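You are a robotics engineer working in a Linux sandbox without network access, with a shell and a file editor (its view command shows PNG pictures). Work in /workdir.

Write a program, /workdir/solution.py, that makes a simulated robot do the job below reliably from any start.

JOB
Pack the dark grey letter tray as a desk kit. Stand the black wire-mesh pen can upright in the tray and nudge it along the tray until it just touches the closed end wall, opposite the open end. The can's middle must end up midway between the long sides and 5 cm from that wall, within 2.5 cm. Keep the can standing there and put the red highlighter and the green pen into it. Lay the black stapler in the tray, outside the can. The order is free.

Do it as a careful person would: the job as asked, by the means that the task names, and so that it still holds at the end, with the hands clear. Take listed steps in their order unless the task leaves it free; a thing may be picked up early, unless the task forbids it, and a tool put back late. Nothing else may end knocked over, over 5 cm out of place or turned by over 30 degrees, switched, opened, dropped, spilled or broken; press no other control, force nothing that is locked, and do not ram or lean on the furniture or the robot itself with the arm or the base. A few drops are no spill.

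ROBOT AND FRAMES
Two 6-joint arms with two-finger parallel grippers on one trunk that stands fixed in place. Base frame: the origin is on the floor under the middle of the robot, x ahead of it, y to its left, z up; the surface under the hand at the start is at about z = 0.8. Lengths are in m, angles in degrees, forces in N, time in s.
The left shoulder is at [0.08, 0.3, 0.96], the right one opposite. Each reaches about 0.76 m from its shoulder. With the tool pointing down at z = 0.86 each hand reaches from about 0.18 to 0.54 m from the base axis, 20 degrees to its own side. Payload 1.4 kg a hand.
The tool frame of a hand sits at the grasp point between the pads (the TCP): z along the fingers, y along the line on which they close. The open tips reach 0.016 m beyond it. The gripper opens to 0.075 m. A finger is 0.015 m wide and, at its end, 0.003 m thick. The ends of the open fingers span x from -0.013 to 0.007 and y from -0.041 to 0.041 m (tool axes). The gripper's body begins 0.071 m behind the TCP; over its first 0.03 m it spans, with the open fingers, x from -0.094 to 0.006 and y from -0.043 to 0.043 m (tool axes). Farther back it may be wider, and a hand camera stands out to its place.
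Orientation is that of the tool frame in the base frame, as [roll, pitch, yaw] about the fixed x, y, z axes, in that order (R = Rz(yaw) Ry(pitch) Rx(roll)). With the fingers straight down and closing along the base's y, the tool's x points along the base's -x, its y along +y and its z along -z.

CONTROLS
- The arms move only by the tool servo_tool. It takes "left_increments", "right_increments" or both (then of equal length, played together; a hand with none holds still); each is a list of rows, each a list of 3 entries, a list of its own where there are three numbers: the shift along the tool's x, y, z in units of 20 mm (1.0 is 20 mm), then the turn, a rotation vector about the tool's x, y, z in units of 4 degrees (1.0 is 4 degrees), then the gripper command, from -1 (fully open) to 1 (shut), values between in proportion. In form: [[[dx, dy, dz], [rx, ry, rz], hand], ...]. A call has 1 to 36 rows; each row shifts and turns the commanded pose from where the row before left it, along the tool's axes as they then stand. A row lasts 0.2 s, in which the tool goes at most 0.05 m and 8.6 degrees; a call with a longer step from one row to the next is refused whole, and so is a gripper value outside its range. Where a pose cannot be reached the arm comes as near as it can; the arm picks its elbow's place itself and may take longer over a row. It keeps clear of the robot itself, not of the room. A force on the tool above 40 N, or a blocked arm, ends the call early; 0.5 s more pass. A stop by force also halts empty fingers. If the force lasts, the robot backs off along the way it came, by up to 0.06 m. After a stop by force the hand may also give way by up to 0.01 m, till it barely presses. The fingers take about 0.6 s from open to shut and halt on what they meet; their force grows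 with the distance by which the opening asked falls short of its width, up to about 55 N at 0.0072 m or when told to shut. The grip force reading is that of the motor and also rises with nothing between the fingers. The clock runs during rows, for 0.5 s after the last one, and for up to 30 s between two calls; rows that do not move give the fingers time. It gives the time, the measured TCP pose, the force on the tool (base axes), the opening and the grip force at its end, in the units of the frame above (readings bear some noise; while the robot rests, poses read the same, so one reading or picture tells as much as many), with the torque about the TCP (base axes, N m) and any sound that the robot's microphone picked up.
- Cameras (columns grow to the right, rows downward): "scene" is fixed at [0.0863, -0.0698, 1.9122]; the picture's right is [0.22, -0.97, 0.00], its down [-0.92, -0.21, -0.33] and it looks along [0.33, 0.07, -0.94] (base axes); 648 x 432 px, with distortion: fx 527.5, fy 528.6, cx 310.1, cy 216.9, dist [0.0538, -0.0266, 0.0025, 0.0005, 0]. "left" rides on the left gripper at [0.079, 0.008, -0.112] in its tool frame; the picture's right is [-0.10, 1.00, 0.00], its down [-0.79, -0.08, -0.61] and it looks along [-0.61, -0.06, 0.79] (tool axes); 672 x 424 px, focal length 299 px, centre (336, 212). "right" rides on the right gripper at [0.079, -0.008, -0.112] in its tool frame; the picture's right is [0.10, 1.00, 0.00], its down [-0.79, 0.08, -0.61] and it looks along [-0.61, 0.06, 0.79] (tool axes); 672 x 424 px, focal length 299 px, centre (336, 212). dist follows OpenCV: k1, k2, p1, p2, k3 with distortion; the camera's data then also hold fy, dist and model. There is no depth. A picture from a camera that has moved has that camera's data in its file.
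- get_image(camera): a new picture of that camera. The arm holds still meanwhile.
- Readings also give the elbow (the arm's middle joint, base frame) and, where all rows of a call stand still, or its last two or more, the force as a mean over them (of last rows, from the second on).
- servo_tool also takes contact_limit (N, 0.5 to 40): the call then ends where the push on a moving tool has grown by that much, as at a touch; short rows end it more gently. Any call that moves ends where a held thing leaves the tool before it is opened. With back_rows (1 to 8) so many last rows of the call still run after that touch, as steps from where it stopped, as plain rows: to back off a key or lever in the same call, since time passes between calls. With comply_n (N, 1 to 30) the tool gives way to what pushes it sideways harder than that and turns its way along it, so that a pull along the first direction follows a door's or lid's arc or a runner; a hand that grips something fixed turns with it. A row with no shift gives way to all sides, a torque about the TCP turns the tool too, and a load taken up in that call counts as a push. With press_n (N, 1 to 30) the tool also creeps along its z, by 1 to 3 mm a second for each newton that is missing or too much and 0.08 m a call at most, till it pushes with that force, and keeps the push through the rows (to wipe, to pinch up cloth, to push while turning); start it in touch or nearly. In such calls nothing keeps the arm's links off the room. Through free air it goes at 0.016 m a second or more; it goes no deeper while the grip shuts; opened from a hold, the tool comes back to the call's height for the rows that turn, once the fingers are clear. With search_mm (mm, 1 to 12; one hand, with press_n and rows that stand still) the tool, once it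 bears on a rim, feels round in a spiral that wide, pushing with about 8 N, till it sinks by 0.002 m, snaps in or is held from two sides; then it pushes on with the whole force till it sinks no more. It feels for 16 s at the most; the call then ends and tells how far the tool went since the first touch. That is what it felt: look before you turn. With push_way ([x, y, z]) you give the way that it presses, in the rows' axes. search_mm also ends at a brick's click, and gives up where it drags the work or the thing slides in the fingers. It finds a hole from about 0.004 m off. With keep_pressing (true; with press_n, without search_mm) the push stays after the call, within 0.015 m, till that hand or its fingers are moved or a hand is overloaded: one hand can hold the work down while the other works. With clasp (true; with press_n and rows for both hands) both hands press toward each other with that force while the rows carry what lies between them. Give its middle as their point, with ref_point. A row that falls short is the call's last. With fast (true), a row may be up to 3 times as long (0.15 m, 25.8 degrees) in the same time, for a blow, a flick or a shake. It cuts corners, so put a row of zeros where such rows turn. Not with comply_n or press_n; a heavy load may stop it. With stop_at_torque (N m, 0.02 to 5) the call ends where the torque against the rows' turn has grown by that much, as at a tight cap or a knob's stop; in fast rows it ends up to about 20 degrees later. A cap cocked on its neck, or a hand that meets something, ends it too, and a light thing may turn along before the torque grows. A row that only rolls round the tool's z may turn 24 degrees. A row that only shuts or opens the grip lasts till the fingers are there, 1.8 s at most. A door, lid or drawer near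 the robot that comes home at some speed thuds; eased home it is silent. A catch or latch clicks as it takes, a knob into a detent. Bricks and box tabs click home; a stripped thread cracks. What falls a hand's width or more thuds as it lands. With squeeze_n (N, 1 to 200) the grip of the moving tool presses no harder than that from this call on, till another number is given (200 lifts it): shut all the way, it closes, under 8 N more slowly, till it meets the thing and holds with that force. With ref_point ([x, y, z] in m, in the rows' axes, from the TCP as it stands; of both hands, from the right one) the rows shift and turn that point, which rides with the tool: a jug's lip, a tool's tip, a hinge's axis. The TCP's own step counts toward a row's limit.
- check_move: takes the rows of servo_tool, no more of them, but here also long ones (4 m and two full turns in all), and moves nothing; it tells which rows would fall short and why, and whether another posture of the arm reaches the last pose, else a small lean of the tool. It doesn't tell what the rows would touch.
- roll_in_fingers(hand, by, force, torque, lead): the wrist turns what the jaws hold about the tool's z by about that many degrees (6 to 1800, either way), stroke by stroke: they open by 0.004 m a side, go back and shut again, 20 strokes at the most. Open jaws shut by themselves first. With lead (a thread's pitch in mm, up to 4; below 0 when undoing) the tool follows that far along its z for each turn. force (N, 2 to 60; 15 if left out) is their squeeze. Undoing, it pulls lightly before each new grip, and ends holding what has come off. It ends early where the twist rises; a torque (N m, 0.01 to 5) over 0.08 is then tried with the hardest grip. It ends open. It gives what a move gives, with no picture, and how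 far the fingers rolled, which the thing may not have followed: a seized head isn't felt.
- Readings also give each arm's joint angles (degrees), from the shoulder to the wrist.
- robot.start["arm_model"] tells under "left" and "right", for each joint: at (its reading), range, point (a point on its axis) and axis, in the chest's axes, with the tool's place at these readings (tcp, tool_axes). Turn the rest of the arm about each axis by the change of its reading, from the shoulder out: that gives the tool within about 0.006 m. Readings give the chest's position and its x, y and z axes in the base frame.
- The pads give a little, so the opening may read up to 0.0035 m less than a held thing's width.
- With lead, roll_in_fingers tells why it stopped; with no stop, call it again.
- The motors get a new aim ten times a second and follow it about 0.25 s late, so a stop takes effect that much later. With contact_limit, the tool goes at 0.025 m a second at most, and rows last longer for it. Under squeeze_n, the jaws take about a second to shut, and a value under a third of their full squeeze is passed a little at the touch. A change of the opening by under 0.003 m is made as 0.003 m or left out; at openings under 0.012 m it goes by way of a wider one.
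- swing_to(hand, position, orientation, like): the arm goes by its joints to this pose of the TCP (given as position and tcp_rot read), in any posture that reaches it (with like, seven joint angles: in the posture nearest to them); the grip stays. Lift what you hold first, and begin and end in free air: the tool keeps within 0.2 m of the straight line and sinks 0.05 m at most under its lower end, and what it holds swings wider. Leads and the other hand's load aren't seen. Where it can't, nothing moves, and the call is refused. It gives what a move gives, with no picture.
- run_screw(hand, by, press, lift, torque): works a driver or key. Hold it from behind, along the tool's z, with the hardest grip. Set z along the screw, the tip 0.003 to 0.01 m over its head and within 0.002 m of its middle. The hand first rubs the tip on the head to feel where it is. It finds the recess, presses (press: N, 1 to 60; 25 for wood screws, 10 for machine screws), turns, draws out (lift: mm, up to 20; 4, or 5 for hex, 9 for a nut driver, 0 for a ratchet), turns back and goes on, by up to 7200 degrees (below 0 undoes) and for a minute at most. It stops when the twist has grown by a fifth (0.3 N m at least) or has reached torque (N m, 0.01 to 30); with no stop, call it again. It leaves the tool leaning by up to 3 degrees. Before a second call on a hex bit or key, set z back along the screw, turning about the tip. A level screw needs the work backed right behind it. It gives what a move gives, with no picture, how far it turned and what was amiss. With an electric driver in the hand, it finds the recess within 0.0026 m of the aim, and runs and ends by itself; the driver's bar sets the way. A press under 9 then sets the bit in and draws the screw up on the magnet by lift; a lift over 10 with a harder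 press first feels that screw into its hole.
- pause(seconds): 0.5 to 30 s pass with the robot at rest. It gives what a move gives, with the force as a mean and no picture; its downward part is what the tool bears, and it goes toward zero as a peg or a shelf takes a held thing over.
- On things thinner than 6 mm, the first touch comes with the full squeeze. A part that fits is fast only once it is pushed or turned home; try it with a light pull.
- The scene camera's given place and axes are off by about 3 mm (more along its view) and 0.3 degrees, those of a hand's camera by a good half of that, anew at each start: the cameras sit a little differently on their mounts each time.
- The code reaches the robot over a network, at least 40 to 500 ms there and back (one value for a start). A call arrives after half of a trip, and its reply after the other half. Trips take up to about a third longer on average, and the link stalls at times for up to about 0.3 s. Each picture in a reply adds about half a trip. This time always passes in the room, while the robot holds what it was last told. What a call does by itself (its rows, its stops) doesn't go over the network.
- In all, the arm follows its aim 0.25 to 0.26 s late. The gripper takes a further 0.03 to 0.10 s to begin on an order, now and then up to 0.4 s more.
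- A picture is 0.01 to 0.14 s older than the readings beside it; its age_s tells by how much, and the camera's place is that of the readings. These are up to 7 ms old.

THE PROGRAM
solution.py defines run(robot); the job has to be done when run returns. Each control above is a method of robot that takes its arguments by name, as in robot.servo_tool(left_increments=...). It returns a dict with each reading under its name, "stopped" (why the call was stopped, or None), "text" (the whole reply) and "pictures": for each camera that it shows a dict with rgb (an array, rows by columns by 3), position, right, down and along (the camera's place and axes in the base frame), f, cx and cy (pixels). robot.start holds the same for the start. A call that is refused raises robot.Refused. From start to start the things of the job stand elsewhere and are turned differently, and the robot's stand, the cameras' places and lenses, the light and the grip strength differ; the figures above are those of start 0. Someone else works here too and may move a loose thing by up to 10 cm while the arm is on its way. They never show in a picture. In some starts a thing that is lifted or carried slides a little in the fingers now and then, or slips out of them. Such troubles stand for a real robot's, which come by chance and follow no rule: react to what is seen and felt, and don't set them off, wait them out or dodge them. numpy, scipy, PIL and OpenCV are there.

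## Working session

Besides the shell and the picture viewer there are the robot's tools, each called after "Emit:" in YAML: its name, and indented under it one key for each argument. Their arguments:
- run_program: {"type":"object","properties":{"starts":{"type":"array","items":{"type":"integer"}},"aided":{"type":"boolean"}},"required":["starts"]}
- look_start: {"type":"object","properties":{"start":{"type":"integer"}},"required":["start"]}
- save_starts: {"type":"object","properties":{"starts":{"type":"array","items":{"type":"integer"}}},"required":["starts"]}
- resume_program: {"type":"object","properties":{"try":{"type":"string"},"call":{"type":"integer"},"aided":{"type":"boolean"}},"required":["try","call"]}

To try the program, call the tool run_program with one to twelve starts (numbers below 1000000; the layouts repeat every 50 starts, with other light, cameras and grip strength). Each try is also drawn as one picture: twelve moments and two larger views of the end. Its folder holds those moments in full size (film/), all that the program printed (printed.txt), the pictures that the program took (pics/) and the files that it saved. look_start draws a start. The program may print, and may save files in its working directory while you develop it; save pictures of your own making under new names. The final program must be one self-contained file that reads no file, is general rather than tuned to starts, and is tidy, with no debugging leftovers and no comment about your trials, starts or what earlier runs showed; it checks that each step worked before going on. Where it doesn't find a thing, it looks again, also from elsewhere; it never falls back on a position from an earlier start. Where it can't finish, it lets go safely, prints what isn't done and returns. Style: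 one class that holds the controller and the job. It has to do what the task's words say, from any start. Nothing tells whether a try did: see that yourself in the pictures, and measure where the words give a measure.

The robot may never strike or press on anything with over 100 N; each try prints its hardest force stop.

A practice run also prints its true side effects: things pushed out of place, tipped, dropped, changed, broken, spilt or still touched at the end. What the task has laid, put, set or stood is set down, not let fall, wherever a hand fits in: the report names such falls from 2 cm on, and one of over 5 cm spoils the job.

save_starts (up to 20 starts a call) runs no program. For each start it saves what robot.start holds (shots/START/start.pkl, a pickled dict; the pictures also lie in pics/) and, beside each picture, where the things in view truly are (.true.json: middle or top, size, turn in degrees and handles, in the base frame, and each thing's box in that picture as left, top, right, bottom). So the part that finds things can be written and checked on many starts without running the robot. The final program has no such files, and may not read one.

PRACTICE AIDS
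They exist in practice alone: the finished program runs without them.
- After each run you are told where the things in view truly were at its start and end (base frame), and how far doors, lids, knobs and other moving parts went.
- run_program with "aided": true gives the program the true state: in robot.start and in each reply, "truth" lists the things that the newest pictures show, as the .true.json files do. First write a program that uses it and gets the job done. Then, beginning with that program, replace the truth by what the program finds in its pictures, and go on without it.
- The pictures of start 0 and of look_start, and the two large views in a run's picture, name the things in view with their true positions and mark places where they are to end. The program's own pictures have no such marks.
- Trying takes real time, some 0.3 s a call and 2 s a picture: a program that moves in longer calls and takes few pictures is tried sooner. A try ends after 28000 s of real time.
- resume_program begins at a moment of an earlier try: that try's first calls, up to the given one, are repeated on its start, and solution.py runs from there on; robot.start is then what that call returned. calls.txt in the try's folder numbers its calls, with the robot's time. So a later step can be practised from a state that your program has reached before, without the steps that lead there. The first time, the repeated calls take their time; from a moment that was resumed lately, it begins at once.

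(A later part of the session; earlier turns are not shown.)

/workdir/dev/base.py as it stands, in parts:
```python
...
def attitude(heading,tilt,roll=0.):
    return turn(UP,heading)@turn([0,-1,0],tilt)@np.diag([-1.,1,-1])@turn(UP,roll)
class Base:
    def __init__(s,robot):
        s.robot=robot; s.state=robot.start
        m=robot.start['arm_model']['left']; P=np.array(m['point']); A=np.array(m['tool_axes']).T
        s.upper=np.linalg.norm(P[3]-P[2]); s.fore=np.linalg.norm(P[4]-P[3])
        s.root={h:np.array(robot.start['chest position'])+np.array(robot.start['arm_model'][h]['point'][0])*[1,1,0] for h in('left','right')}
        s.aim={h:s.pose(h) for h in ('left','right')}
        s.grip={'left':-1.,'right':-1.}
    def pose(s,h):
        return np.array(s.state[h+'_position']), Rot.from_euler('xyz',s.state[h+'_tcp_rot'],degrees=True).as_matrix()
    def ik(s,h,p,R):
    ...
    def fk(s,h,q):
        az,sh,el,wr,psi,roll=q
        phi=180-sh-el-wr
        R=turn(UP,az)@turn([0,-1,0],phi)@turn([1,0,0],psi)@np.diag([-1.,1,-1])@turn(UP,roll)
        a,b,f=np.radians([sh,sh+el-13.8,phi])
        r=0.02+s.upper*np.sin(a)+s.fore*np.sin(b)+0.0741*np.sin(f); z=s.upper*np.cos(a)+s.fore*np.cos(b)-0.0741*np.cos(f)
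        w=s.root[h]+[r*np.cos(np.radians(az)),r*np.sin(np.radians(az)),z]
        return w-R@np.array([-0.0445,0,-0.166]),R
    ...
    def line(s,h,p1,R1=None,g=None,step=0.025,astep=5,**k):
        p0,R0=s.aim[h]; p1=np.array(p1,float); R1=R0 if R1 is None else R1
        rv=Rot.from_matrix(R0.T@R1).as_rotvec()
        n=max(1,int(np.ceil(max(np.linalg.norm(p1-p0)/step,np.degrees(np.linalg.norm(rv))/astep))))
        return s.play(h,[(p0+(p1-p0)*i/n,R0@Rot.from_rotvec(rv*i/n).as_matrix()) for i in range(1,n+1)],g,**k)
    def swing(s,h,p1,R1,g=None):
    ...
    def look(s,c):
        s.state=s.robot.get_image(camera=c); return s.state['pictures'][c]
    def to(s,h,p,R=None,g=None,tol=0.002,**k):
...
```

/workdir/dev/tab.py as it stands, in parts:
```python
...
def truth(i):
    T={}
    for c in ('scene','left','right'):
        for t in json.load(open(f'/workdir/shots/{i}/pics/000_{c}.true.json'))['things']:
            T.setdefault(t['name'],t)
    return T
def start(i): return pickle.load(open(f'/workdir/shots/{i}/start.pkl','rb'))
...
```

View /workdir/v/a.png

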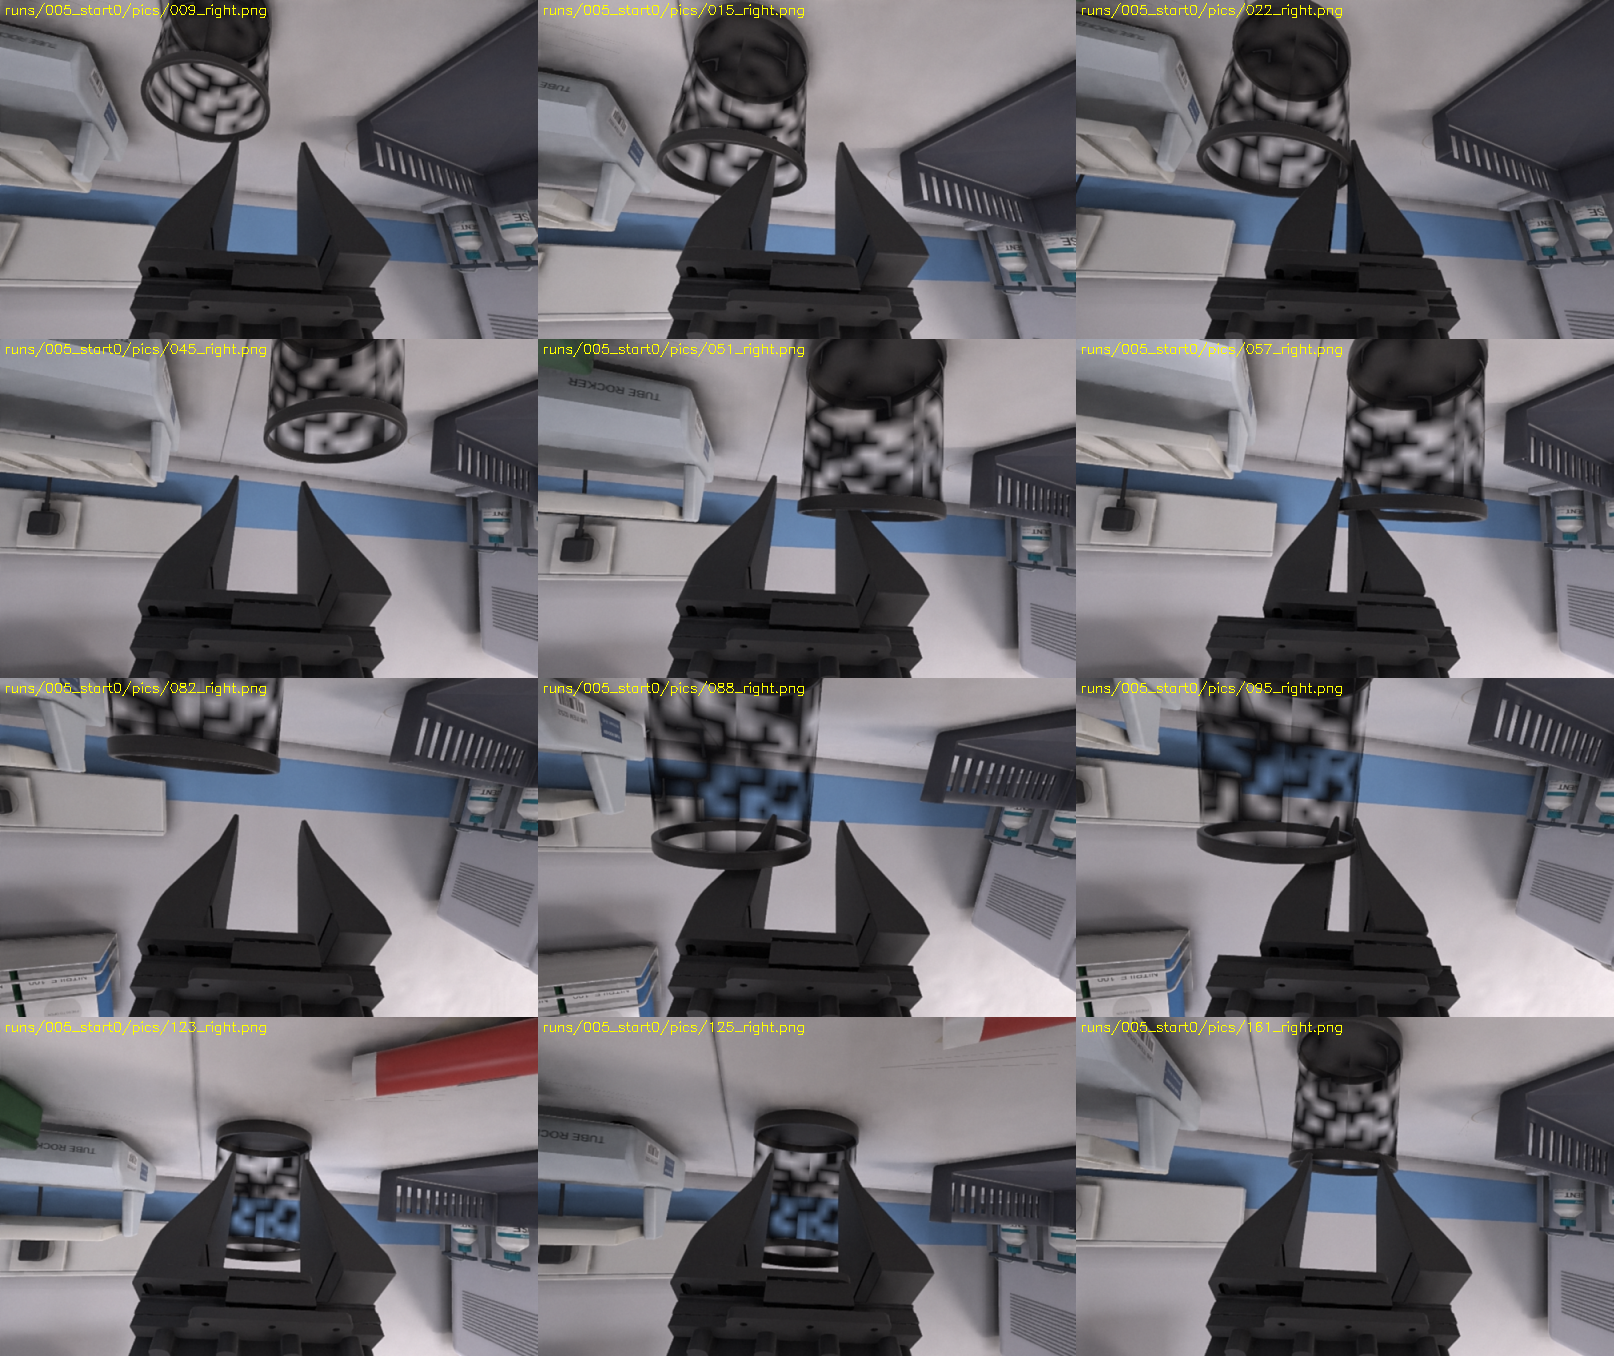

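```bash
cd /workdir && cat > dev/e3.py <<'E'
import pickle
def run(robot):
    s=Base(robot);log=[];pics=[]
    T={t['name']:t for t in robot.start['truth']}
    rng=np.random.default_rng(1)
    op=s.play
    def play(h,poses,g=None,**k):
        q0=s.ik(h,*s.aim[h]);r=op(h,poses,g,**k)
        log.append((h,q0,s.ik(h,*poses[-1]),s.ik(h,*s.pose(h)),k));return r
    s.play=play
    def snap(c):
        p=s.look(c);pics.append(dict(cam=c,pic=p,state={k:v for k,v in s.state.items() if k!='pictures'}))
    s.line('left',[0.36,0.3,0.98]); s.line('right',[0.36,-0.3,0.98])
    for h,o,sg in(('right','left',1),('left','right',-1)):
        s.swing(o,*s.fk(o,[20*sg,-20,110,60,0,0]))
        tr=np.array(T['letter tray']['top'])
        for k in range(7):
            while True:
                q=np.array([sg*rng.uniform(5,50),rng.uniform(-10,60),rng.uniform(40,130),rng.uniform(0,80),rng.uniform(-30,30),rng.uniform(-90,90)])
                p,R=s.fk(h,q)
                cam=p+R@[0.079,0,-0.112];d=R.T@(tr-cam);d/=np.linalg.norm(d)
                if 1.0<p[2]<1.1 and p[0]>0.3 and abs(p[1])<0.27 and d@[-0.35,0,0.937]>0.97: break
            s.swing(h,p,R);snap(h)
        s.swing(h,[0.42,-0.12*sg,0.96],attitude(27*sg,10))
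        if h=='right':
            can=np.array(T['pen pot']['centre']);hl=np.array(T['highlighter']['centre']);pn=np.array(T['pen']['centre'])
            P=[np.array([x,y,0]) for x in np.arange(0.36,0.47,0.02) for y in np.arange(-0.3,0.02,0.02)]
            p=max(P,key=lambda p:min(np.linalg.norm((p-can)[:2])-0.06,np.linalg.norm((p-hl)[:2]),np.linalg.norm((p-pn)[:2]),np.linalg.norm((p-tr)[:2])-0.22,p[1]+0.36))
            R=attitude(np.degrees(np.arctan2(p[1]+0.3,p[0]-0.06)),5);p[2]=0.84
            s.to(h,p+[0,0,0.06],R,g=0);s.to(h,p)
            print('PRESS');s.play(h,[s.aim[h]]*12,press_n=3);print(s.state['text'][-300:] if 'press' in s.state['text'] else '')
            print('STILL');s.play(h,[s.aim[h]]*2)
            print('UP20');s.line(h,s.aim[h][0]+[0,0,0.02])
            print('UP20');s.line(h,s.aim[h][0]+[0,0,0.02])
            s.aim[h]=s.pose(h);s.off[h]*=0;s.to(h,p)
            print('LIMIT');s.line(h,s.aim[h][0]-[0,0,0.05],step=0.004,contact_limit=8)
            print('STILL');s.play(h,[s.aim[h]]*2)
            print('UP20');s.line(h,s.aim[h][0]+[0,0,0.02])
            print('STEPS')
            for i in range(8): s.line(h,s.aim[h][0]-[0,0,0.005])
            s.line(h,s.aim[h][0]+[0,0,0.14])
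            s.aim[h]=s.pose(h)
    pickle.dump((log,pics,T),open('data.pkl','wb'))
E
cat dev/base.py dev/e3.py > solution.py
```

```text
(no output)
```

Emit:
run_program:
  starts: [1,17,21]
  aided: true

```text
start 1: the program ran to its end; ended at 139 s after 62 calls; force stops 0; side effects: none; picture: runs/006_start1/film.png
truly, at the start (base frame, m): pen pot middle [0.693, -0.175, 0.849], turned 151.0 degrees; letter tray top [0.672, 0.047, 0.804], turned 93.0 degrees; highlighter middle [0.424, -0.196, 0.808], turned -167.0 degrees; pen middle [0.426, 0.024, 0.805], turned -89.0 degrees; stapler middle [0.427, 0.265, 0.816], turned -109.0 degrees; stapler arm middle [0.427, 0.264, 0.841], turned to -0.0 degrees (shut 0.0, open 9.0); folded cleaning cloth middle [0.498, -0.428, 0.803], its own corners [[0.416, -0.351, 0.801], [0.416, -0.358, 0.803], [0.42, -0.358, 0.804], [0.427, -0.354, 0.805]], 27% lying open; keyboard middle [0.486, 0.61, 0.813], turned -88.0 degrees; top letter tray middle [0.672, 0.047, 0.835], turned 93.0 degrees; blood counter tube drawer middle [0.708, 0.56, 0.902], slid to 0.0 (shut 0.0, open 0.11)
truly, at the end (base frame, m): pen pot middle [0.693, -0.175, 0.849], turned 151.0 degrees; letter tray top [0.672, 0.047, 0.804], turned 93.0 degrees; highlighter middle [0.424, -0.196, 0.808], turned -167.0 degrees; pen middle [0.426, 0.024, 0.805], turned -89.0 degrees; stapler middle [0.427, 0.265, 0.816], turned -109.0 degrees; top letter tray middle [0.672, 0.047, 0.835], turned 93.0 degrees; folded cleaning cloth middle [0.498, -0.428, 0.803], its own corners [[0.416, -0.351, 0.801], [0.416, -0.358, 0.803], [0.42, -0.358, 0.804], [0.427, -0.354, 0.805]], 27% lying open; sponge middle [0.67, -0.45, 0.816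]
truly, parts that move: stapler arm turns from 0 (shut) to 9 (open) degrees: -0 at the start, -0 to -0 on the way, -0 at the end; blood counter tube drawer slides from 0 (shut) to 110 (open) mm: 0 at the start, 0 to 0 on the way, 0 at the end; blood counter control key slides from 0 (shut) to 2 (open) mm: -0 at the start, -0 to -0 on the way, -0 at the end; blood counter clean key slides from 0 (shut) to 2 (open) mm: -0 at the start, -0 to -0 on the way, -0 at the end; blood counter count key slides from 0 (shut) to 2 (open) mm: -0 at the start, -0 to -0 on the way, -0 at the end
ht at [ 0.3567 -0.0835  0.8261] err [ -2.7  -3.7 -11.6] [-0.5  0.7 -0.1] F [-0.1, 0.6, -4.0] open 0.038 0.0 89.2 None
STEPS
right at [ 0.3571 -0.0821  0.8256] err [-2.3 -2.3 -7.1] [-0.4  0.6 -0. ] F [1.0, -0.2, -1.3] open 0.038 0.0 90.4 None
right at [ 0.3607 -0.0799  0.825 ] err [ 1.3 -0.1 -2.7] [ 0.2 -0.2 -0. ] F [2.3, 0.6, 0.5] open 0.038 0.0 91.5 None
right at [ 0.3616 -0.0787  0.8237] err [2.2 1.1 1. ] [ 0.5 -0.6  0. ] F [2.3, 1.5, 1.4] open 0.038 0.1 92.6 None
right at [ 0.3617 -0.0786  0.8209] err [2.3 1.2 3.2] [ 0.6 -0.8  0. ] F [0.1, -0.1, 1.9] open 0.038 0.0 93.7 None
right at [ 0.3621 -0.0783  0.8161] err [2.7 1.5 3.4] [ 0.5 -0.7  0. ] F [1.2, -0.2, 2.5] open 0.038 0.1 94.8 None
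right at [ 0.362  -0.0781  0.8152] err [2.6 1.7 7.5] [ 0.6 -0.8  0.1] F [1.5, 1.2, 4.3] open 0.038 0.0 95.9 None
right at [ 0.3622 -0.0785  0.8149] err [ 2.8  1.3 12.2] [ 0.6 -0.8  0. ] F [2.2, 2.7, 7.9] open 0.038 0.1 97.0 None
right at [ 0.362  -0.0781  0.8148] err [ 2.6  1.7 17.1] [ 0.6 -0.8  0.1] F [1.2, 0.3, 9.8] open 0.038 0.1 98.1 None
right at [ 0.3593 -0.0814  0.9308] err [-0.1 -1.6 -6.9] [-0.4  0.6  0.1] F [-1.4, -1.8, -3.5] open 0.038 0.0 100.2 None
q [-20. -20. 110.  60.  -0.   0.]
right at [ 0.3017 -0.3875  1.0378] err [ 1.1  0.1 -0.4] [ 0.6 -0.3  0. ] F [4.0, 0.7, 4.0] open 0.038 0.1 105.0 None
q [-18.  23.  63.  75. -11.  11.]
left at [0.4342 0.1545 1.0413] err [-1.3  2.2  1.1] [0.2 0.2 0.4] F [-8.0, 3.0, -5.3] open 0.075 0.0 109.1 None
q [-36.  -1.  86.  62.  24. -31.]
left at [0.3699 0.1312 1.0862] err [-0.3  1.2 -2.1] [ 0.3  1.4 -0.4] F [3.3, -1.2, 3.4] open 0.075 0.0 113.5 None
q [-10.   9.  70.  71. -15.  33.]
left at [0.4261 0.2124 1.0992] err [-1.9 -1.  -0.1] [0.1 0.  0.2] F [-4.7, -0.4, -5.5] open 0.075 0.1 119.4 None
q [-37.  -3. 100.  52.  11.  59.]
left at [0.3867 0.1418 1.0467] err [-1.3 -0.4 -2.3] [-0.2  1.3  0.3] F [2.1, -2.4, 2.3] open 0.075 0.1 123.0 None
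q [-14.  22.  66.  62. -16.  41.]
left at [0.4946 0.176  1.0542] err [-1.3 -0.9  1. ] [ 0.6 -0.3 -0.2] F [-3.6, -0.4, -1.5] open 0.075 0.0 126.9 None
q [-28.   5. 103.  25.   5. -15.]
left at [0.448  0.0986 1.0069] err [-1.7  1.  -4.2] [ 0.3  1.1 -0.2] F [5.0, -2.0, 1.7] open 0.075 0.0 132.2 None
q [-27.  10.  78.  56.  16.  16.]
left at [0.4474 0.1662 1.0733] err [-3.1 -3.1 -0.6] [-0.9  0.5 -0.3] F [-2.9, 1.0, -2.7] open 0.075 0.0 135.9 None
q [-27.  30.  70.  70.  -0.   0.]
left at [0.4175 0.1211 0.9644] err [-2.5  1.1  4.4] [ 0.1 -0.3 -0.7] F [-6.9, 3.5, -3.3] open 0.075 0.0 138.7 None

start 17: the program ran to its end; ended at 113 s after 57 calls; force stops 0; side effects: none; picture: runs/006_start17/film.png
truly, at the start (base frame, m): pen pot middle [0.679, -0.128, 0.849], turned 133.0 degrees; letter tray top [0.633, 0.094, 0.804], turned 85.0 degrees; highlighter middle [0.337, -0.04, 0.808], turned -71.0 degrees; pen middle [0.411, 0.069, 0.805], turned 77.0 degrees; stapler middle [0.326, 0.252, 0.816], turned -54.0 degrees; stapler arm middle [0.327, 0.251, 0.841], turned to -0.0 degrees (shut 0.0, open 9.0); folded cleaning cloth middle [0.398, -0.528, 0.803], its own corners [[0.316, -0.451, 0.801], [0.316, -0.458, 0.803], [0.32, -0.458, 0.804], [0.327, -0.454, 0.805]], 27% lying open; blood counter control key middle [0.588, 0.385, 1.025], slid to -0.0 (shut 0.0, open 0.002); blood counter tube drawer middle [0.608, 0.46, 0.902], slid to 0.0 (shut 0.0, open 0.11); blood counter clean key middle [0.588, 0.385, 1.06], slid to -0.0 (shut 0.0, open 0.002); blood counter count key middle [0.588, 0.45, 1.06], slid to -0.0 (shut 0.0, open 0.002); top letter tray middle [0.633, 0.094, 0.835], turned 85.0 degrees; sponge middle [0.57, -0.55, 0.816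]; keyboard middle [0.455, 0.654, 0.813], turned -88.0 degrees; counter's lyse bottle middle [0.785, 0.285, 0.884], turned -90.0 degrees; deep cabinet top drawer middle [0.481, 0.365, 0.502], slid to 0.0 (shut 0.0, open 0.4)
truly, at the end (base frame, m): pen pot middle [0.679, -0.128, 0.849], turned 133.0 degrees; letter tray top [0.633, 0.094, 0.804], turned 85.0 degrees; highlighter middle [0.337, -0.04, 0.808], turned -71.0 degrees; pen middle [0.411, 0.069, 0.805], turned 77.0 degrees; stapler middle [0.326, 0.252, 0.816], turned -54.0 degrees; stapler arm middle [0.327, 0.251, 0.841], turned to -0.0 degrees (shut 0.0, open 9.0); top letter tray middle [0.633, 0.094, 0.835], turned 85.0 degrees; folded cleaning cloth middle [0.398, -0.528, 0.803], its own corners [[0.316, -0.451, 0.801], [0.316, -0.458, 0.803], [0.32, -0.458, 0.804], [0.327, -0.454, 0.805]], 27% lying open; blood counter control key middle [0.588, 0.385, 1.025], slid to -0.0 (shut 0.0, open 0.002); blood counter clean key middle [0.588, 0.385, 1.06], slid to -0.0 (shut 0.0, open 0.002); blood counter count key middle [0.588, 0.45, 1.06], slid to -0.0 (shut 0.0, open 0.002); sponge middle [0.57, -0.55, 0.816]; blood counter tube drawer middle [0.608, 0.46, 0.902], slid to 0.0 (shut 0.0, open 0.11); counter's lyse bottle middle [0.785, 0.285, 0.884], turned -90.0 degrees; blood counter lyse feed arm middle [0.801, 0.285, 0.958], turned to -0.0 degrees (shut 0.0, open 90.0)
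truly, parts that move: stapler arm turns from 0 (shut) to 9 (open) degrees: -0 at the start, -0 to -0 on the way, -0 at the end; blood counter control key slides from 0 (shut) to 2 (open) mm: -0 at the start, -0 to -0 on the way, -0 at the end; blood counter tube drawer slides from 0 (shut) to 110 (open) mm: 0 at the start, 0 to 0 on the way, 0 at the end; blood counter clean key slides from 0 (shut) to 2 (open) mm: -0 at the start, -0 to -0 on the way, -0 at the end; blood counter count key slides from 0 (shut) to 2 (open) mm: -0 at the start, -0 to -0 on the way, -0 at the end; deep cabinet top drawer slides from 0 (shut) to 400 (open) mm: 0 at the start, 0 to 0 on the way, 0 at the end; blood counter lyse feed arm turns from 0 (shut) to 90 (open) degrees: -0 at the start, -0 to -0 on the way, -0 at the end

UP20
right at [ 0.3557 -0.2015  0.8312] err [-4.3 -1.4 -5.4] [-0.3  0.9  0. ] F [-0.5, 0.3, -2.2] open 0.038 0.1 59.9 None
STEPS
right at [ 0.3583 -0.2007  0.8307] err [-1.7 -0.6 -0.9] [-0.1  0.2 -0. ] F [-0.2, 0.7, 0.6] open 0.038 0.2 60.8 None
right at [ 0.3618 -0.1997  0.8297] err [1.8 0.4 3.1] [ 0.2 -0.6 -0. ] F [-0.9, -0.4, 1.9] open 0.038 0.0 61.7 None
right at [ 0.3616 -0.1996  0.8244] err [1.6 0.5 2.8] [ 0.2 -0.5 -0. ] F [-0.1, 0.6, 2.1] open 0.038 0.1 62.6 None
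right at [ 0.3612 -0.1992  0.8194] err [1.2 0.9 2.8] [ 0.2 -0.5  0.1] F [-3.4, -1.8, 1.1] open 0.038 0.1 63.5 None
right at [ 0.3618 -0.1995  0.8162] err [1.8 0.6 4.6] [ 0.2 -0.6 -0. ] F [-2.6, -0.8, 3.9] open 0.038 0.1 64.4 None
right at [ 0.3617 -0.1991  0.816 ] err [1.7 1.  9.4] [ 0.2 -0.6 -0. ] F [-0.5, -0.4, 7.2] open 0.038 0.0 65.3 None
right at [ 0.3618 -0.1992  0.8158] err [ 1.8  0.9 14.2] [ 0.2 -0.6 -0. ] F [-0.7, -0.9, 10.1] open 0.038 0.1 66.2 None
right at [ 0.3618 -0.1992  0.8157] err [ 1.8  0.9 19.1] [ 0.2 -0.6 -0. ] F [0.5, 0.2, 12.7] open 0.038 0.0 67.1 None
right at [ 0.3583 -0.2015  0.9295] err [-1.7 -1.4 -7.1] [-0.3  0.8  0. ] F [-1.8, -1.5, -2.8] open 0.038 0.0 69.0 None
q [-20. -20. 110.  60.   0.  -0.]
right at [ 0.3011 -0.3854  1.0447] err [0.4 2.1 6.6] [-0.  -0.5 -0.1] F [2.6, 0.7, 3.1] open 0.038 0.1 72.3 None
q [-12.  -8. 118.  26.   1.  52.]
left at [0.4393 0.2623 1.0035] err [0.1 2.1 1.3] [-0.4  0.1  0.3] F [1.7, 0.7, 3.2] open 0.075 0.1 76.6 None
q [-37.  11.  82.  59.  20. -45.]
left at [0.3961 0.0796 1.0365] err [ 1.   2.3 -1.3] [-0.2  0.4 -0.2] F [-5.6, 5.1, -4.9] open 0.075 0.1 84.3 None
q [-18.  23.  63.  75. -11.  11.]
left at [0.4352 0.1522 1.0397] err [-0.4 -0.2 -0.4] [-0.  -0.2  0.3] F [-5.8, 1.6, -2.7] open 0.075 0.1 89.2 None
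q [-36.  -1.  86.  62.  24. -31.]
left at [0.3731 0.1312 1.0849] err [ 2.8  1.1 -3.3] [ 0.1  1.  -0.2] F [5.0, -1.9, 5.0] open 0.075 0.1 93.2 None
q [-36.  -9. 106.  60.  18.  25.]
left at [0.3294 0.1922 1.0254] err [ 3.   1.4 -1. ] [-0.   0.3  0.6] F [3.3, -4.1, 3.5] open 0.075 0.0 98.1 None
q [-10.   9.  70.  71. -15.  33.]
left at [0.4286 0.2146 1.097 ] err [ 0.5  1.1 -2.2] [0.1 0.2 0.3] F [-7.3, -0.6, -6.8] open 0.075 0.2 101.5 None
q [-25.  13.  84.  64.  11.  83.]
left at [0.4554 0.2006 1.0355] err [-0.1  3.   1.3] [-0.8  0.1  0.6] F [1.4, -0.2, 0.9] open 0.075 0.1 106.0 None
q [-27.  30.  70.  70.  -0.   0.]
left at [0.4206 0.1223 0.9593] err [ 0.6  2.3 -0.7] [ 0.   0.1 -0. ] F [-8.9, 5.4, -3.1] open 0.075 0.0 112.6 None

start 21: the program ran to its end; ended at 112 s after 59 calls; force stops 0; side effects: none; picture: runs/006_start21/film.png
truly, at the start (base frame, m): pen pot middle [0.606, -0.206, 0.849], turned 52.0 degrees; letter tray top [0.695, 0.083, 0.804], turned 36.0 degrees; highlighter middle [0.383, -0.162, 0.808], turned -156.0 degrees; pen middle [0.394, 0.038, 0.805], turned -63.0 degrees; stapler middle [0.375, 0.205, 0.816], turned -101.0 degrees; stapler arm middle [0.375, 0.204, 0.841], turned to -0.0 degrees (shut 0.0, open 9.0); folded cleaning cloth middle [0.448, -0.378, 0.803], its own corners [[0.366, -0.301, 0.801], [0.366, -0.308, 0.803], [0.37, -0.308, 0.804], [0.377, -0.304, 0.805]], 27% lying open; sponge middle [0.62, -0.4, 0.816]; keyboard middle [0.505, 0.582, 0.813], turned -88.0 degrees; blood counter control key middle [0.638, 0.535, 1.025], slid to -0.0 (shut 0.0, open 0.002); top letter tray middle [0.695, 0.083, 0.835], turned 36.0 degrees; blood counter clean key middle [0.638, 0.535, 1.06], slid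 to -0.0 (shut 0.0, open 0.002); tube rocker power switch middle [0.681, -0.555, 0.821], turned to -12.0 degrees (shut -12.0, open 12.0); blood counter tube drawer middle [0.658, 0.61, 0.902], slid to 0.0 (shut 0.0, open 0.11); tube rocker middle [0.77, -0.45, 0.852], turned -90.0 degrees; tube rocker cradle middle [0.78, -0.45, 0.894], turned to 0.0 degrees (shut -22.0, open 22.0)
truly, at the end (base frame, m): pen pot middle [0.606, -0.206, 0.849], turned 52.0 degrees; letter tray top [0.695, 0.083, 0.804], turned 36.0 degrees; highlighter middle [0.383, -0.162, 0.808], turned -156.0 degrees; pen middle [0.394, 0.038, 0.805], turned -63.0 degrees; stapler middle [0.375, 0.205, 0.816], turned -101.0 degrees; stapler arm middle [0.375, 0.204, 0.841], turned to -0.0 degrees (shut 0.0, open 9.0); folded cleaning cloth middle [0.448, -0.378, 0.803], its own corners [[0.366, -0.301, 0.801], [0.366, -0.308, 0.803], [0.37, -0.308, 0.804], [0.377, -0.304, 0.805]], 27% lying open; top letter tray middle [0.695, 0.083, 0.835], turned 36.0 degrees; sponge middle [0.62, -0.4, 0.816]
truly, parts that move: stapler arm turns from 0 (shut) to 9 (open) degrees: -0 at the start, -0 to -0 on the way, -0 at the end; blood counter control key slides from 0 (shut) to 2 (open) mm: -0 at the start, -0 to -0 on the way, -0 at the end; blood counter clean key slides from 0 (shut) to 2 (open) mm: -0 at the start, -0 to -0 on the way, -0 at the end; tube rocker power switch turns from -12 (shut) to 12 (open) degrees: -12 at the start, -12 to -12 on the way, -12 at the end; blood counter tube drawer slides from 0 (shut) to 110 (open) mm: 0 at the start, 0 to 0 on the way, 0 at the end; tube rocker cradle turns from -22 (shut) to 22 (open) degrees: 0 at the start, 0 to 0 on the way, 0 at the end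; blood counter count key slides from 0 (shut) to 2 (open) mm: -0 at the start, -0 to -0 on the way, -0 at the end; tip cabinet top drawer slides from 0 (shut) to 400 (open) mm: 0 at the start, 0 to 0 on the way, 0 at the end
.3557 -0.0633  0.8272] err [ -4.   -3.4 -12.5] [-0.9  1.1  0. ] F [-1.8, -1.5, -3.1] open 0.0381 0.0 62.6 None
STEPS
right at [ 0.357  -0.062   0.8269] err [-2.7 -2.1 -7.8] [-0.6  0.8 -0.1] F [1.5, 1.4, -0.8] open 0.0381 0.1 63.5 None
right at [ 0.3592 -0.0599  0.826 ] err [-0.5  0.  -3.7] [-0.2  0.2  0. ] F [1.8, -0.5, 1.1] open 0.0381 0.1 64.4 None
right at [ 0.3592 -0.0596  0.8226] err [-0.5  0.3 -2.1] [ 0.1 -0.1  0. ] F [1.8, 1.6, 0.6] open 0.0381 0.1 65.2 None
right at [ 0.3615 -0.0584  0.821 ] err [1.8 1.5 1.3] [ 0.5 -0.6 -0.1] F [0.6, 1.1, 1.9] open 0.0381 0.1 66.1 None
right at [ 0.3616 -0.0583  0.817 ] err [1.9 1.6 2.3] [ 0.6 -0.7  0. ] F [-1.2, -0.9, 2.6] open 0.0378 0.1 67.0 None
right at [ 0.3617 -0.0583  0.8166] err [2.  1.6 6.9] [ 0.6 -0.7 -0.1] F [0.9, 0.2, 5.5] open 0.0378 0.0 67.9 None
right at [ 0.3619 -0.058   0.8162] err [ 2.2  1.9 11.5] [ 0.6 -0.7  0. ] F [-1.0, -2.0, 6.9] open 0.0378 0.1 68.8 None
right at [ 0.3617 -0.0576  0.8159] err [ 2.   2.3 16.2] [ 0.6 -0.7  0. ] F [1.8, 1.4, 9.0] open 0.0378 0.2 69.6 None
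right at [ 0.3587 -0.0608  0.9279] err [ -1.   -0.9 -11.8] [-0.6  0.7  0. ] F [-1.3, -1.6, -3.5] open 0.0381 0.1 71.5 None
q [-20. -20. 110.  60.   0.  -0.]
right at [ 0.3015 -0.3862  1.044 ] err [0.8 1.5 6.1] [ 0.6 -0.4  0.6] F [2.4, -0.4, 3.3] open 0.0381 0.1 76.2 None
q [-36.  -1.  86.  62.  24. -31.]
left at [0.3688 0.1313 1.0858] err [-1.5  1.4 -2.2] [-0.1  0.5 -0.5] F [0.5, 0.1, 1.6] open 0.075 0.0 80.7 None
q [-10.   9.  70.  71. -15.  33.]
left at [0.4262 0.2115 1.098 ] err [-1.9 -1.8 -1.1] [0.1 0.  0. ] F [0.9, -0.2, 1.8] open 0.075 0.1 86.1 None
q [-14.  22.  66.  62. -16.  41.]
left at [0.4924 0.1791 1.0517] err [-3.6  2.3 -1.3] [0.3 0.5 0.6] F [-2.8, 0.8, -3.3] open 0.075 0.1 88.1 None
q [-32.  -8. 118.  28.  23. -63.]
left at [0.3986 0.1253 0.9986] err [-1.5  0.6 -4.4] [ 0.3  0.9 -0.9] F [4.2, -0.7, 1.6] open 0.075 0.1 96.0 None
q [-28.   5. 103.  25.   5. -15.]
left at [0.4437 0.0977 1.0064] err [-6.1  0.2 -4.4] [ 0.3  0.7 -0.2] F [-4.2, 0.8, -2.2] open 0.075 0.0 100.2 None
q [-27.  10.  78.  56.  16.  16.]
left at [0.4482 0.1665 1.0717] err [-2.4 -2.7 -2. ] [-0.5  0.  -0.5] F [-4.9, 2.1, -3.7] open 0.075 0.1 103.4 None
q [-15.  31.  57.  53.  -1.  57.]
left at [0.5768 0.1969 1.0513] err [-5.9 -1.3 -1.4] [ 0.3  0.5 -0.2] F [-5.0, 0.8, -2.7] open 0.075 0.1 107.1 None
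q [-27.  30.  70.  70.  -0.   0.]
left at [0.4205 0.1218 0.9583] err [ 0.5  1.8 -1.7] [ 0.  -0.  -0.5] F [-2.3, 2.3, -1.2] open 0.075 0.1 111.9 None
```

```bash
cd /workdir; for r in 1 17; do sed -n '/PRESS/,/STEPS/p' runs/006_start$r/printed.txt | cut -c1-230 | grep -v '^left\|^right_\|^time\|^$' | head -20; done; python3 - <<'E'
import pickle,numpy as np
np.set_printoptions(precision=2,suppress=True,linewidth=150)
for r in (1,17,21):
    log,pics,T=pickle.load(open(f'runs/006_start{r}/data.pkl','rb'))
    for h in ('left','right'):
        D=np.array([l[2]-l[1] for l in log if l[0]==h and not l[4]]);E=np.array([l[3]-l[2] for l in log if l[0]==h and not l[4]])
        print(r,h,' '.join(f"j{j}: +{E[D[:,j]>3,j].mean():.2f}({E[D[:,j]>3,j].std():.2f}) -{E[D[:,j]<-3,j].mean():.2f}({E[D[:,j]<-3,j].std():.2f})" for j in range(6)))
E
```

```text
PRESS
right at [ 0.3654 -0.0754  0.816 ] err [  4.1   4.2 -23.6] [ 0.3 -0.6 -0.3] F [-0.9, -0.4, 4.8] open 0.038 0.0 77.5 None
STILL
right at [ 0.3654 -0.0754  0.816 ] err [  4.1   4.2 -23.6] [ 0.3 -0.6 -0.3] F [-0.5, -0.1, 4.4] open 0.038 0.1 78.9 None
UP20
right at [ 0.3594 -0.0803  0.8192] err [ -1.9  -0.7 -40.4] [-0.8  1.  -0.3] F [-1.6, -0.7, -3.0] open 0.038 0.1 80.0 None
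UP20
right at [ 0.3618 -0.079   0.8399] err [  0.5   0.6 -39.7] [-0.6  0.6 -0.3] F [0.0, -0.3, -2.5] open 0.038 0.0 81.1 None
right at [ 0.3618 -0.0778  0.8409] err [1.8 2.2 0.9] [ 0.2 -0.2  0.1] F [3.2, 1.6, -0.9] open 0.038 0.1 82.2 None
right at [ 0.3599 -0.0802  0.8418] err [1.7 2.  2.7] [ 0.1 -0.2  0. ] F [5.4, 3.0, -1.3] open 0.038 0.1 83.3 None
LIMIT
right at [ 0.3594 -0.0798  0.8177] err [ 1.2  2.4 28.6] [ 0.4 -0.5  0. ] F [0.1, -1.3, 1.2] open 0.038 0.1 86.8 stopped in row 13 (right hand): the force on the tool changed by as much as was asked; the commanded pose now lies on 
STILL
right at [ 0.3607 -0.0803  0.816 ] err [ 1.3 -0.5 -1.7] [ 0.2 -0.2 -0.1] F [1.3, 2.5, -0.5] open 0.038 0.1 88.1 None
UP20
right at [ 0.3567 -0.0835  0.8261] err [ -2.7  -3.7 -11.6] [-0.5  0.7 -0.1] F [-0.1, 0.6, -4.0] open 0.038 0.0 89.2 None
STEPS
PRESS
right at [ 0.363  -0.1996  0.8161] err [  4.5   3.5 -19.9] [ 0.1 -0.5  0.1] F [-0.5, 0.1, 5.4] open 0.038 0.0 49.5 None
STILL
right at [ 0.363  -0.1996  0.8161] err [  4.5   3.5 -19.9] [ 0.1 -0.5  0.1] F [-1.1, -0.1, 4.7] open 0.038 0.2 50.6 None
UP20
right at [ 0.356  -0.2019  0.8211] err [ -2.5   1.2 -34.9] [-0.5  1.4  0.1] F [0.2, 0.2, -3.1] open 0.038 0.1 51.5 None
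UP20
right at [ 0.3594 -0.2015  0.8438] err [  0.9   1.6 -32.2] [-0.3  0.6  0.1] F [0.3, -0.3, -2.1] open 0.038 0.1 52.4 None
right at [ 0.3601 -0.2006  0.8435] err [ 0.1 -0.6  3.5] [ 0.1 -0.2  0.1] F [-0.6, 0.1, -0.7] open 0.038 0.1 53.3 None
right at [ 0.363  -0.1997  0.8433] err [ 3.1 -0.3  6.8] [ 0.3 -0.9  0.1] F [-0.5, -0.3, 1.5] open 0.038 0.0 54.2 None
right at [ 0.3601 -0.1997  0.8386] err [ 3.2 -0.   5.4] [ 0.3 -0.8  0.2] F [1.9, 0.5, 1.4] open 0.038 0.1 55.1 None
LIMIT
right at [ 0.36   -0.2001  0.8166] err [ 3.1 -0.4 33.4] [ 0.3 -0.7  0.1] F [0.7, 0.5, 1.9] open 0.038 0.1 57.8 stopped in row 10 (right hand): the force on the tool changed by as much as was asked; the commanded pose now lies on t
STILL
right at [ 0.3598 -0.1994  0.8163] err [-0.2  0.7 -0.3] [0.  0.  0.1] F [0.3, 0.3, 0.9] open 0.038 0.1 59.0 None
UP20
right at [ 0.3557 -0.2015  0.8312] err [-4.3 -1.4 -5.4] [-0.3  0.9  0. ] F [-0.5, 0.3, -2.2] open 0.038 0.1 59.9 None
STEPS
1 left j0: +-0.36(0.03) -0.26(0.16) j1: +-0.40(0.24) -0.66(0.17) j2: +-0.68(0.33) -0.21(0.19) j3: +0.12(0.28) -1.00(0.16) j4: +-0.79(0.21) -0.32(0.19) j5: +-0.42(0.18) -0.36(0.21)
1 right j0: +-0.21(0.04) -0.15(0.31) j1: +-0.28(0.22) -0.68(0.27) j2: +-0.43(0.33) -0.10(0.45) j3: +-1.77(2.50) -0.40(0.39) j4: +-0.37(0.11) -0.43(0.02) j5: +-0.42(0.17) -0.40(0.12)
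17 left j0: +-0.06(0.14) -0.65(0.10) j1: +-0.15(0.16) -0.72(0.06) j2: +-0.33(0.14) -0.40(0.18) j3: +-0.25(0.19) -0.19(0.11) j4: +-0.80(0.13) -0.01(0.17) j5: +-0.14(0.12) -0.49(0.13)
17 right j0: +-0.09(0.07) -0.26(0.18) j1: +-0.43(0.19) -0.50(0.33) j2: +-0.53(0.41) -0.57(0.38) j3: +-1.46(2.18) -0.42(0.28) j4: +-0.34(0.24) -0.23(0.02) j5: +-0.33(0.04) -0.33(0.15)
21 left j0: +-0.32(0.13) -0.24(0.11) j1: +-0.63(0.22) -0.36(0.17) j2: +0.23(0.27) -1.03(0.36) j3: +-0.48(0.16) -0.06(0.10) j4: +-0.73(0.18) -0.23(0.08) j5: +-0.22(0.16) -0.68(0.13)
21 right j0: +-0.12(0.07) -0.19(0.25) j1: +-0.69(0.18) -0.53(0.23) j2: +-0.47(0.53) -0.73(0.48) j3: +-1.85(2.44) -0.23(0.46) j4: +-0.55(0.21) -0.19(0.10) j5: +-0.20(0.13) -0.56(0.14)
```

```bash
cd /workdir && cat > dev/vis0.py <<'E'
import numpy as np, cv2
from types import SimpleNamespace as Record
from scipy.spatial.transform import Rotation as Rot
UP=np.array([0,0,1.]);TABLE=0.8
def turn(axis,deg):
    return Rot.from_rotvec(np.multiply.outer(np.radians(deg),np.asarray(axis,float))).as_matrix()
DARK,RED,GREEN=0,1,2
def outline(probes):
    return Record(points=np.array([p[0] for p in probes],np.float32),along=np.array([p[1] for p in probes],np.float32),depth=np.array([p[2] for p in probes],np.float32),channel=np.array([p[3] for p in probes]))
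def rod(stations,radius,channel):
    P=[]
    for x in stations:
        sec=[[x,radius*np.cos(a),radius*(1+np.sin(a))] for a in np.arange(8)*np.pi/4]
        P+=[(sec,[s,0,0],radius,channel) for s in(-1,1)]
    return P
def cap(x,sign,radius,channel):
    return [([[x,radius*np.cos(a)*0.8,radius*(1+0.8*np.sin(a))] for a in np.arange(8)*np.pi/4],[0,sign,0],0.02,channel)]*3
def shapes(L=0.17,W=0.125,H=0.07,draft=0.0,lip=0.012):
    S={}
    P=[]
    walls=[((x,s*W),(-s,0)) for s in(-1,1) for x in np.linspace(-0.155,0.155,12)]+[((L,y),(0,1)) for y in np.linspace(-0.11,0.11,10)]+[((-L,y),(0,-1)) for y in(-0.11,0.11)]
    for (x,y),(a,b) in walls:
        P+=[([[x,y,H],[x-draft*b*(z==0),y+draft*a*(z==0),z]],[a,b,0],0.05,DARK) for z in(0,H)]
    P+=[([[-L+draft,y,0],[-L+draft,y,lip]],[0,-1,0],0.05,DARK) for y in np.linspace(-0.08,0.08,18)]
    S['tray']=outline(P)
    P=[]
    for a in np.arange(24)*np.pi/12:
        c,s=np.cos(a),np.sin(a)
        P+=[([[r*c,r*s,z] for r in(0.037,0.04) for z in(0.092,0.098)],[-s*k,c*k,0],0.002,DARK) for k in(1,-1)]
        P+=[([[r*c,r*s,z] for r in(-0.04,0.04) for z in(0.0,0.007)],[-s,c,0],0.02,DARK)]
    S['can']=outline(P)
    S['highlighter']=outline(rod(np.linspace(-0.048,0.055,12),0.008,RED)+cap(0.061,1,0.008,RED)+cap(-0.053,-1,0.008,RED))
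    S['pen']=outline(rod(np.linspace(-0.055,0.02,10),0.005,GREEN)+rod(np.linspace(0.033,0.053,4),0.005,DARK)+cap(-0.062,-1,0.005,GREEN)+cap(0.027,1,0.005,GREEN))
    P=[]
    for x in np.linspace(-0.06,0.06,10):
        h=0.051-0.08*x
        P+=[([[x,s*y,z] for s in(-1,1) for y,z in((0.019,0.002),(0.018,h-0.008),(0.009,h))],[k,0,0],0.019,DARK) for k in(-1,1)]
    for k in(-1,1):
        P+=[([[k*x,y,z] for _ in(0,1) for x,z in((0.075,0.004),(0.073,0.03),(0.066,0.048-0.005*k))],[0,k,0],0.03,DARK) for y in(-0.008,-0.003,0.003,0.008)]
    S['stapler']=outline(P)
    return S
def view(pic):
    rgb=pic['rgb'].astype(np.float32);h,w=rgb.shape[:2]
    K=np.array([[pic['f'],0,pic['cx']],[0,pic.get('fy',pic['f']),pic['cy']],[0,0,1]])
    N=K.copy();N[1,1]=pic['f']
    if 'dist' in pic:
        mx,my=cv2.initUndistortRectifyMap(K,np.array(pic['dist'],float),None,N,(w,h),cv2.CV_32FC1)
        rgb=cv2.remap(rgb,mx,my,cv2.INTER_CUBIC,borderMode=cv2.BORDER_REPLICATE).clip(0,255)
    lum=rgb.mean(2);pale=(np.ptp(rgb,axis=2)<0.2*lum)
    pale&=lum>np.percentile(lum[pale],60)
    rgb=cv2.GaussianBlur(rgb,(0,0),0.6)/np.median(rgb[pale],0).astype(np.float32)
    r,g,b=np.moveaxis(rgb+0.03,2,0)
    maps=np.stack([np.minimum(rgb.mean(2),0.8)+0.03,np.minimum(np.maximum(g,b)/r,0.95),np.minimum(np.maximum(r,b)/g,0.97)**2])
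    return Record(origin=np.array(pic['position']),axes=np.array([pic['right'],pic['down'],pic['along']]),f=pic['f'],centre=np.array([pic['cx'],pic['cy']]),maps=maps,hidden=np.zeros((h,w),np.uint8),rgb=rgb)
def project(v,P):
    c=(P-v.origin)@v.axes.T
    return c[...,:2]/np.maximum(c[...,2:],1e-3)*v.f+v.centre
def match(v,S,t,R,gap,detail=False):
    A=(v.axes@R).astype(np.float32).transpose(0,2,1);b=((t-v.origin)@v.axes.T).astype(np.float32)
    M,K=S.points.shape[:2]
    c=(S.points.reshape(-1,3)@A+b[:,None]).reshape(-1,M,K,3)
    z=np.maximum(c[...,2],0.01);x,y=c[...,0]/z,c[...,1]/z
    T=S.along@A
    nx,ny=-(T[...,1]-y[...,0]*T[...,2]),T[...,0]-x[...,0]*T[...,2]
    n=np.hypot(nx,ny)+1e-6;nx/=n;ny/=n
    k=(x*nx[...,None]+y*ny[...,None]).argmax(-1)[...,None]
    u,w=[np.take_along_axis(a,k,-1)[...,0]*v.f+np.float32(o) for a,o in((x,v.centre[0]),(y,v.centre[1]))]
    key=round(gap,1)
    cache=v.__dict__.setdefault('cache',{})
    if key not in cache:
        m=np.stack([cv2.GaussianBlur(a,(0,0),gap/3) for a in v.maps]) if gap>2 else v.maps.copy()
        m[:,v.hidden>0]=np.nan; m[:,0]=m[:,-1]=np.nan
        cache[key]=m.reshape(-1,m.shape[2])
    H=v.maps.shape[1]
    def read(d):
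        return cv2.remap(cache[key],(u+d*nx).astype(np.float32),(np.clip(w+d*ny,0,H-1)+S.channel*H).astype(np.float32),cv2.INTER_LINEAR,borderValue=np.nan)
    o,i=read(gap),read(-np.minimum(gap,S.depth*v.f/z[...,0]))
    r=np.clip(1.5*(o-i)/np.maximum(o,i),-0.3,1)
    if detail: return u,w,nx,ny,r
    seen=np.isfinite(r)
    return np.where(seen,r,0.2).mean(1),seen.mean(1)
def frames(P):
    return P[:,:3],Rot.from_rotvec(np.radians(np.c_[P[:,4:6],0*P[:,0]])).as_matrix()@turn(UP,P[:,3])
rng=np.random.default_rng(0)
def polish(v,S,p,sd,gaps,cost=None,n=120,it=5):
    p=np.array(p,float);C=np.diag(np.array(sd,float)**2)
    for gap in gaps:
        for i in range(it):
            P=rng.multivariate_normal(p,C,n,method='eigh');P[0]=p
            s=match(v,S,*frames(P),gap)[0]
            if cost: s=s-cost(P)
            E=P[np.argsort(-s)[:n//6]];D=E-p
            C=0.3*C+0.7*D.T@D/len(D);p=np.average(E,0,weights=np.arange(len(E),0,-1))
    s,seen=match(v,S,*frames(p[None]),gaps[-1])
    return p,s[0],seen[0]
SEED={'tray':(DARK,0.5,0.03,0.07,0.014,6),'can':(DARK,0.4,0.004,0.02,0.004,360),'highlighter':(RED,0.65,0.008,0.002,0.004,8),'pen':(GREEN,0.7,0.005,0.001,0.004,6),'stapler':(DARK,0.55,0.03,0.008,0.007,8)}
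def find(v,name,S,box=((0.2,0.9),(-0.5,0.55)),z=TABLE):
    ch,lim,hz,core,step,dy=SEED[name]
    G=np.stack(np.meshgrid(np.arange(*box[0],step),np.arange(*box[1],step),[z+hz],indexing='ij'),-1)[:,:,0]
    uv=project(v,G).astype(np.float32)
    val=cv2.remap(v.maps[ch],uv[...,0],uv[...,1],cv2.INTER_LINEAR,borderValue=9)
    ok=(val<lim).astype(np.uint8);k=int(core/step)
    ok=cv2.erode(ok,cv2.getStructuringElement(cv2.MORPH_ELLIPSE,(2*k+1,2*k+1)))
    if name=='stapler': ok&=1-cv2.dilate(cv2.erode(ok,np.ones((9,9),np.uint8)),np.ones((9,9),np.uint8))
    xy=G[ok>0][:,:2]
    yaw=np.arange(0,360,dy)
    P=np.zeros((len(xy)*len(yaw),6));P[:,:2]=np.repeat(xy,len(yaw),0);P[:,2]=z;P[:,3]=np.tile(yaw,len(xy))
    if not len(P): return []
    px=v.f/np.linalg.norm(G[ok>0].mean(0)-v.origin)
    gap=max(2,step*px*0.9)
    s=np.concatenate([match(v,S,*frames(P[i:i+2000]),gap)[0] for i in range(0,len(P),2000)])
    out=[]
    for k in range(4):
        p=P[s.argmax()]
        out.append(polish(v,S,p,[step,step,0,dy/2*(dy<360),0,0],[gap,max(1.5,gap/2),1.5]))
        s[(np.linalg.norm(P[:,:2]-p[:2],axis=1)<0.03)&(np.cos(np.radians(P[:,3]-p[3]))>0.8)]=-9
    return sorted(out,key=lambda o:-o[1]),len(P)
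def draw(v,S,p,im,f=lambda a:a,gap=1.5):
    u,w,nx,ny,r=[a[0] for a in match(v,S,*frames(np.array(p)[None]),gap,True)]
    for a,b,c in zip(u,w,r):
        q=f(np.array([a,b]))
        if np.abs(q).max()<5000: cv2.circle(im,(int(q[0]*16),int(q[1]*16)),20,(255,128,0) if not np.isfinite(c) else (0,255,0) if c>0.4 else (0,0,255),-1,cv2.LINE_AA,4)
E
cat > dev/t1.py <<'E'
import sys,time;sys.path.insert(0,'dev')
from vis0 import *;from tab import *
S=shapes();N={'tray':'letter tray','can':'pen pot','highlighter':'highlighter','pen':'pen','stapler':'stapler'}
for i in map(int,sys.argv[1:]):
    v=view(start(i)['pictures']['scene']);T=truth(i);o=f'{i:2d} '
    for n in S:
        t0=time.time();r=find(v,n,S[n])
        if not r: o+=n[:3]+' none | ';continue
        r,cnt=r
        t=T[N[n]];c=t.get('centre',t.get('top'));p=r[0][0]
        dy=(p[3]-t['yaw']-(90 if n=='tray' else 0)+180)%360-180
        alt=[x[1] for x in r[1:] if np.linalg.norm(x[0][:2]-p[:2])>0.03 or (n=='tray' and np.cos(np.radians(x[0][3]-p[3]))<0.9)]
        o+=f"{n[:3]} {(p[0]-c[0])*1e3:+4.0f},{(p[1]-c[1])*1e3:+4.0f},{dy*(n!='can'):+4.0f} {r[0][1]:.2f}/{max(alt+[0]):.2f} {time.time()-t0:.0f}s| "
    print(o,flush=True)
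E
timeout 550 python3 dev/t1.py 0 1 2 3 4 5 6 7 8 9 10 11 12
```

```text
 0 tra   -3,  -6,  +0 0.48/0.36 0s| can   -2,  -0,  +0 0.51/0.14 0s| hig   -7,  +6,+180 0.71/0.00 0s| pen   +1,  +3,  +0 0.67/0.45 0s| sta   +0,  -2,  -1 0.88/0.00 0s| 
 1 tra   -3,  +0,  -1 0.60/0.55 0s| can   -2,  -0,  -0 0.53/0.26 0s| hig  -15,  -2,+180 0.65/0.00 0s| pen   -3,  +7,  +1 0.67/0.45 0s| sta   -5,  +2,  -0 0.63/0.38 0s| Traceback (most recent call last):
  File "/workdir/dev/t1.py", line 10, in <module>
    t=T[N[n]];c=t.get('centre',t.get('top'));p=r[0][0]
      ~^^^^^^
KeyError: 'letter tray'
```

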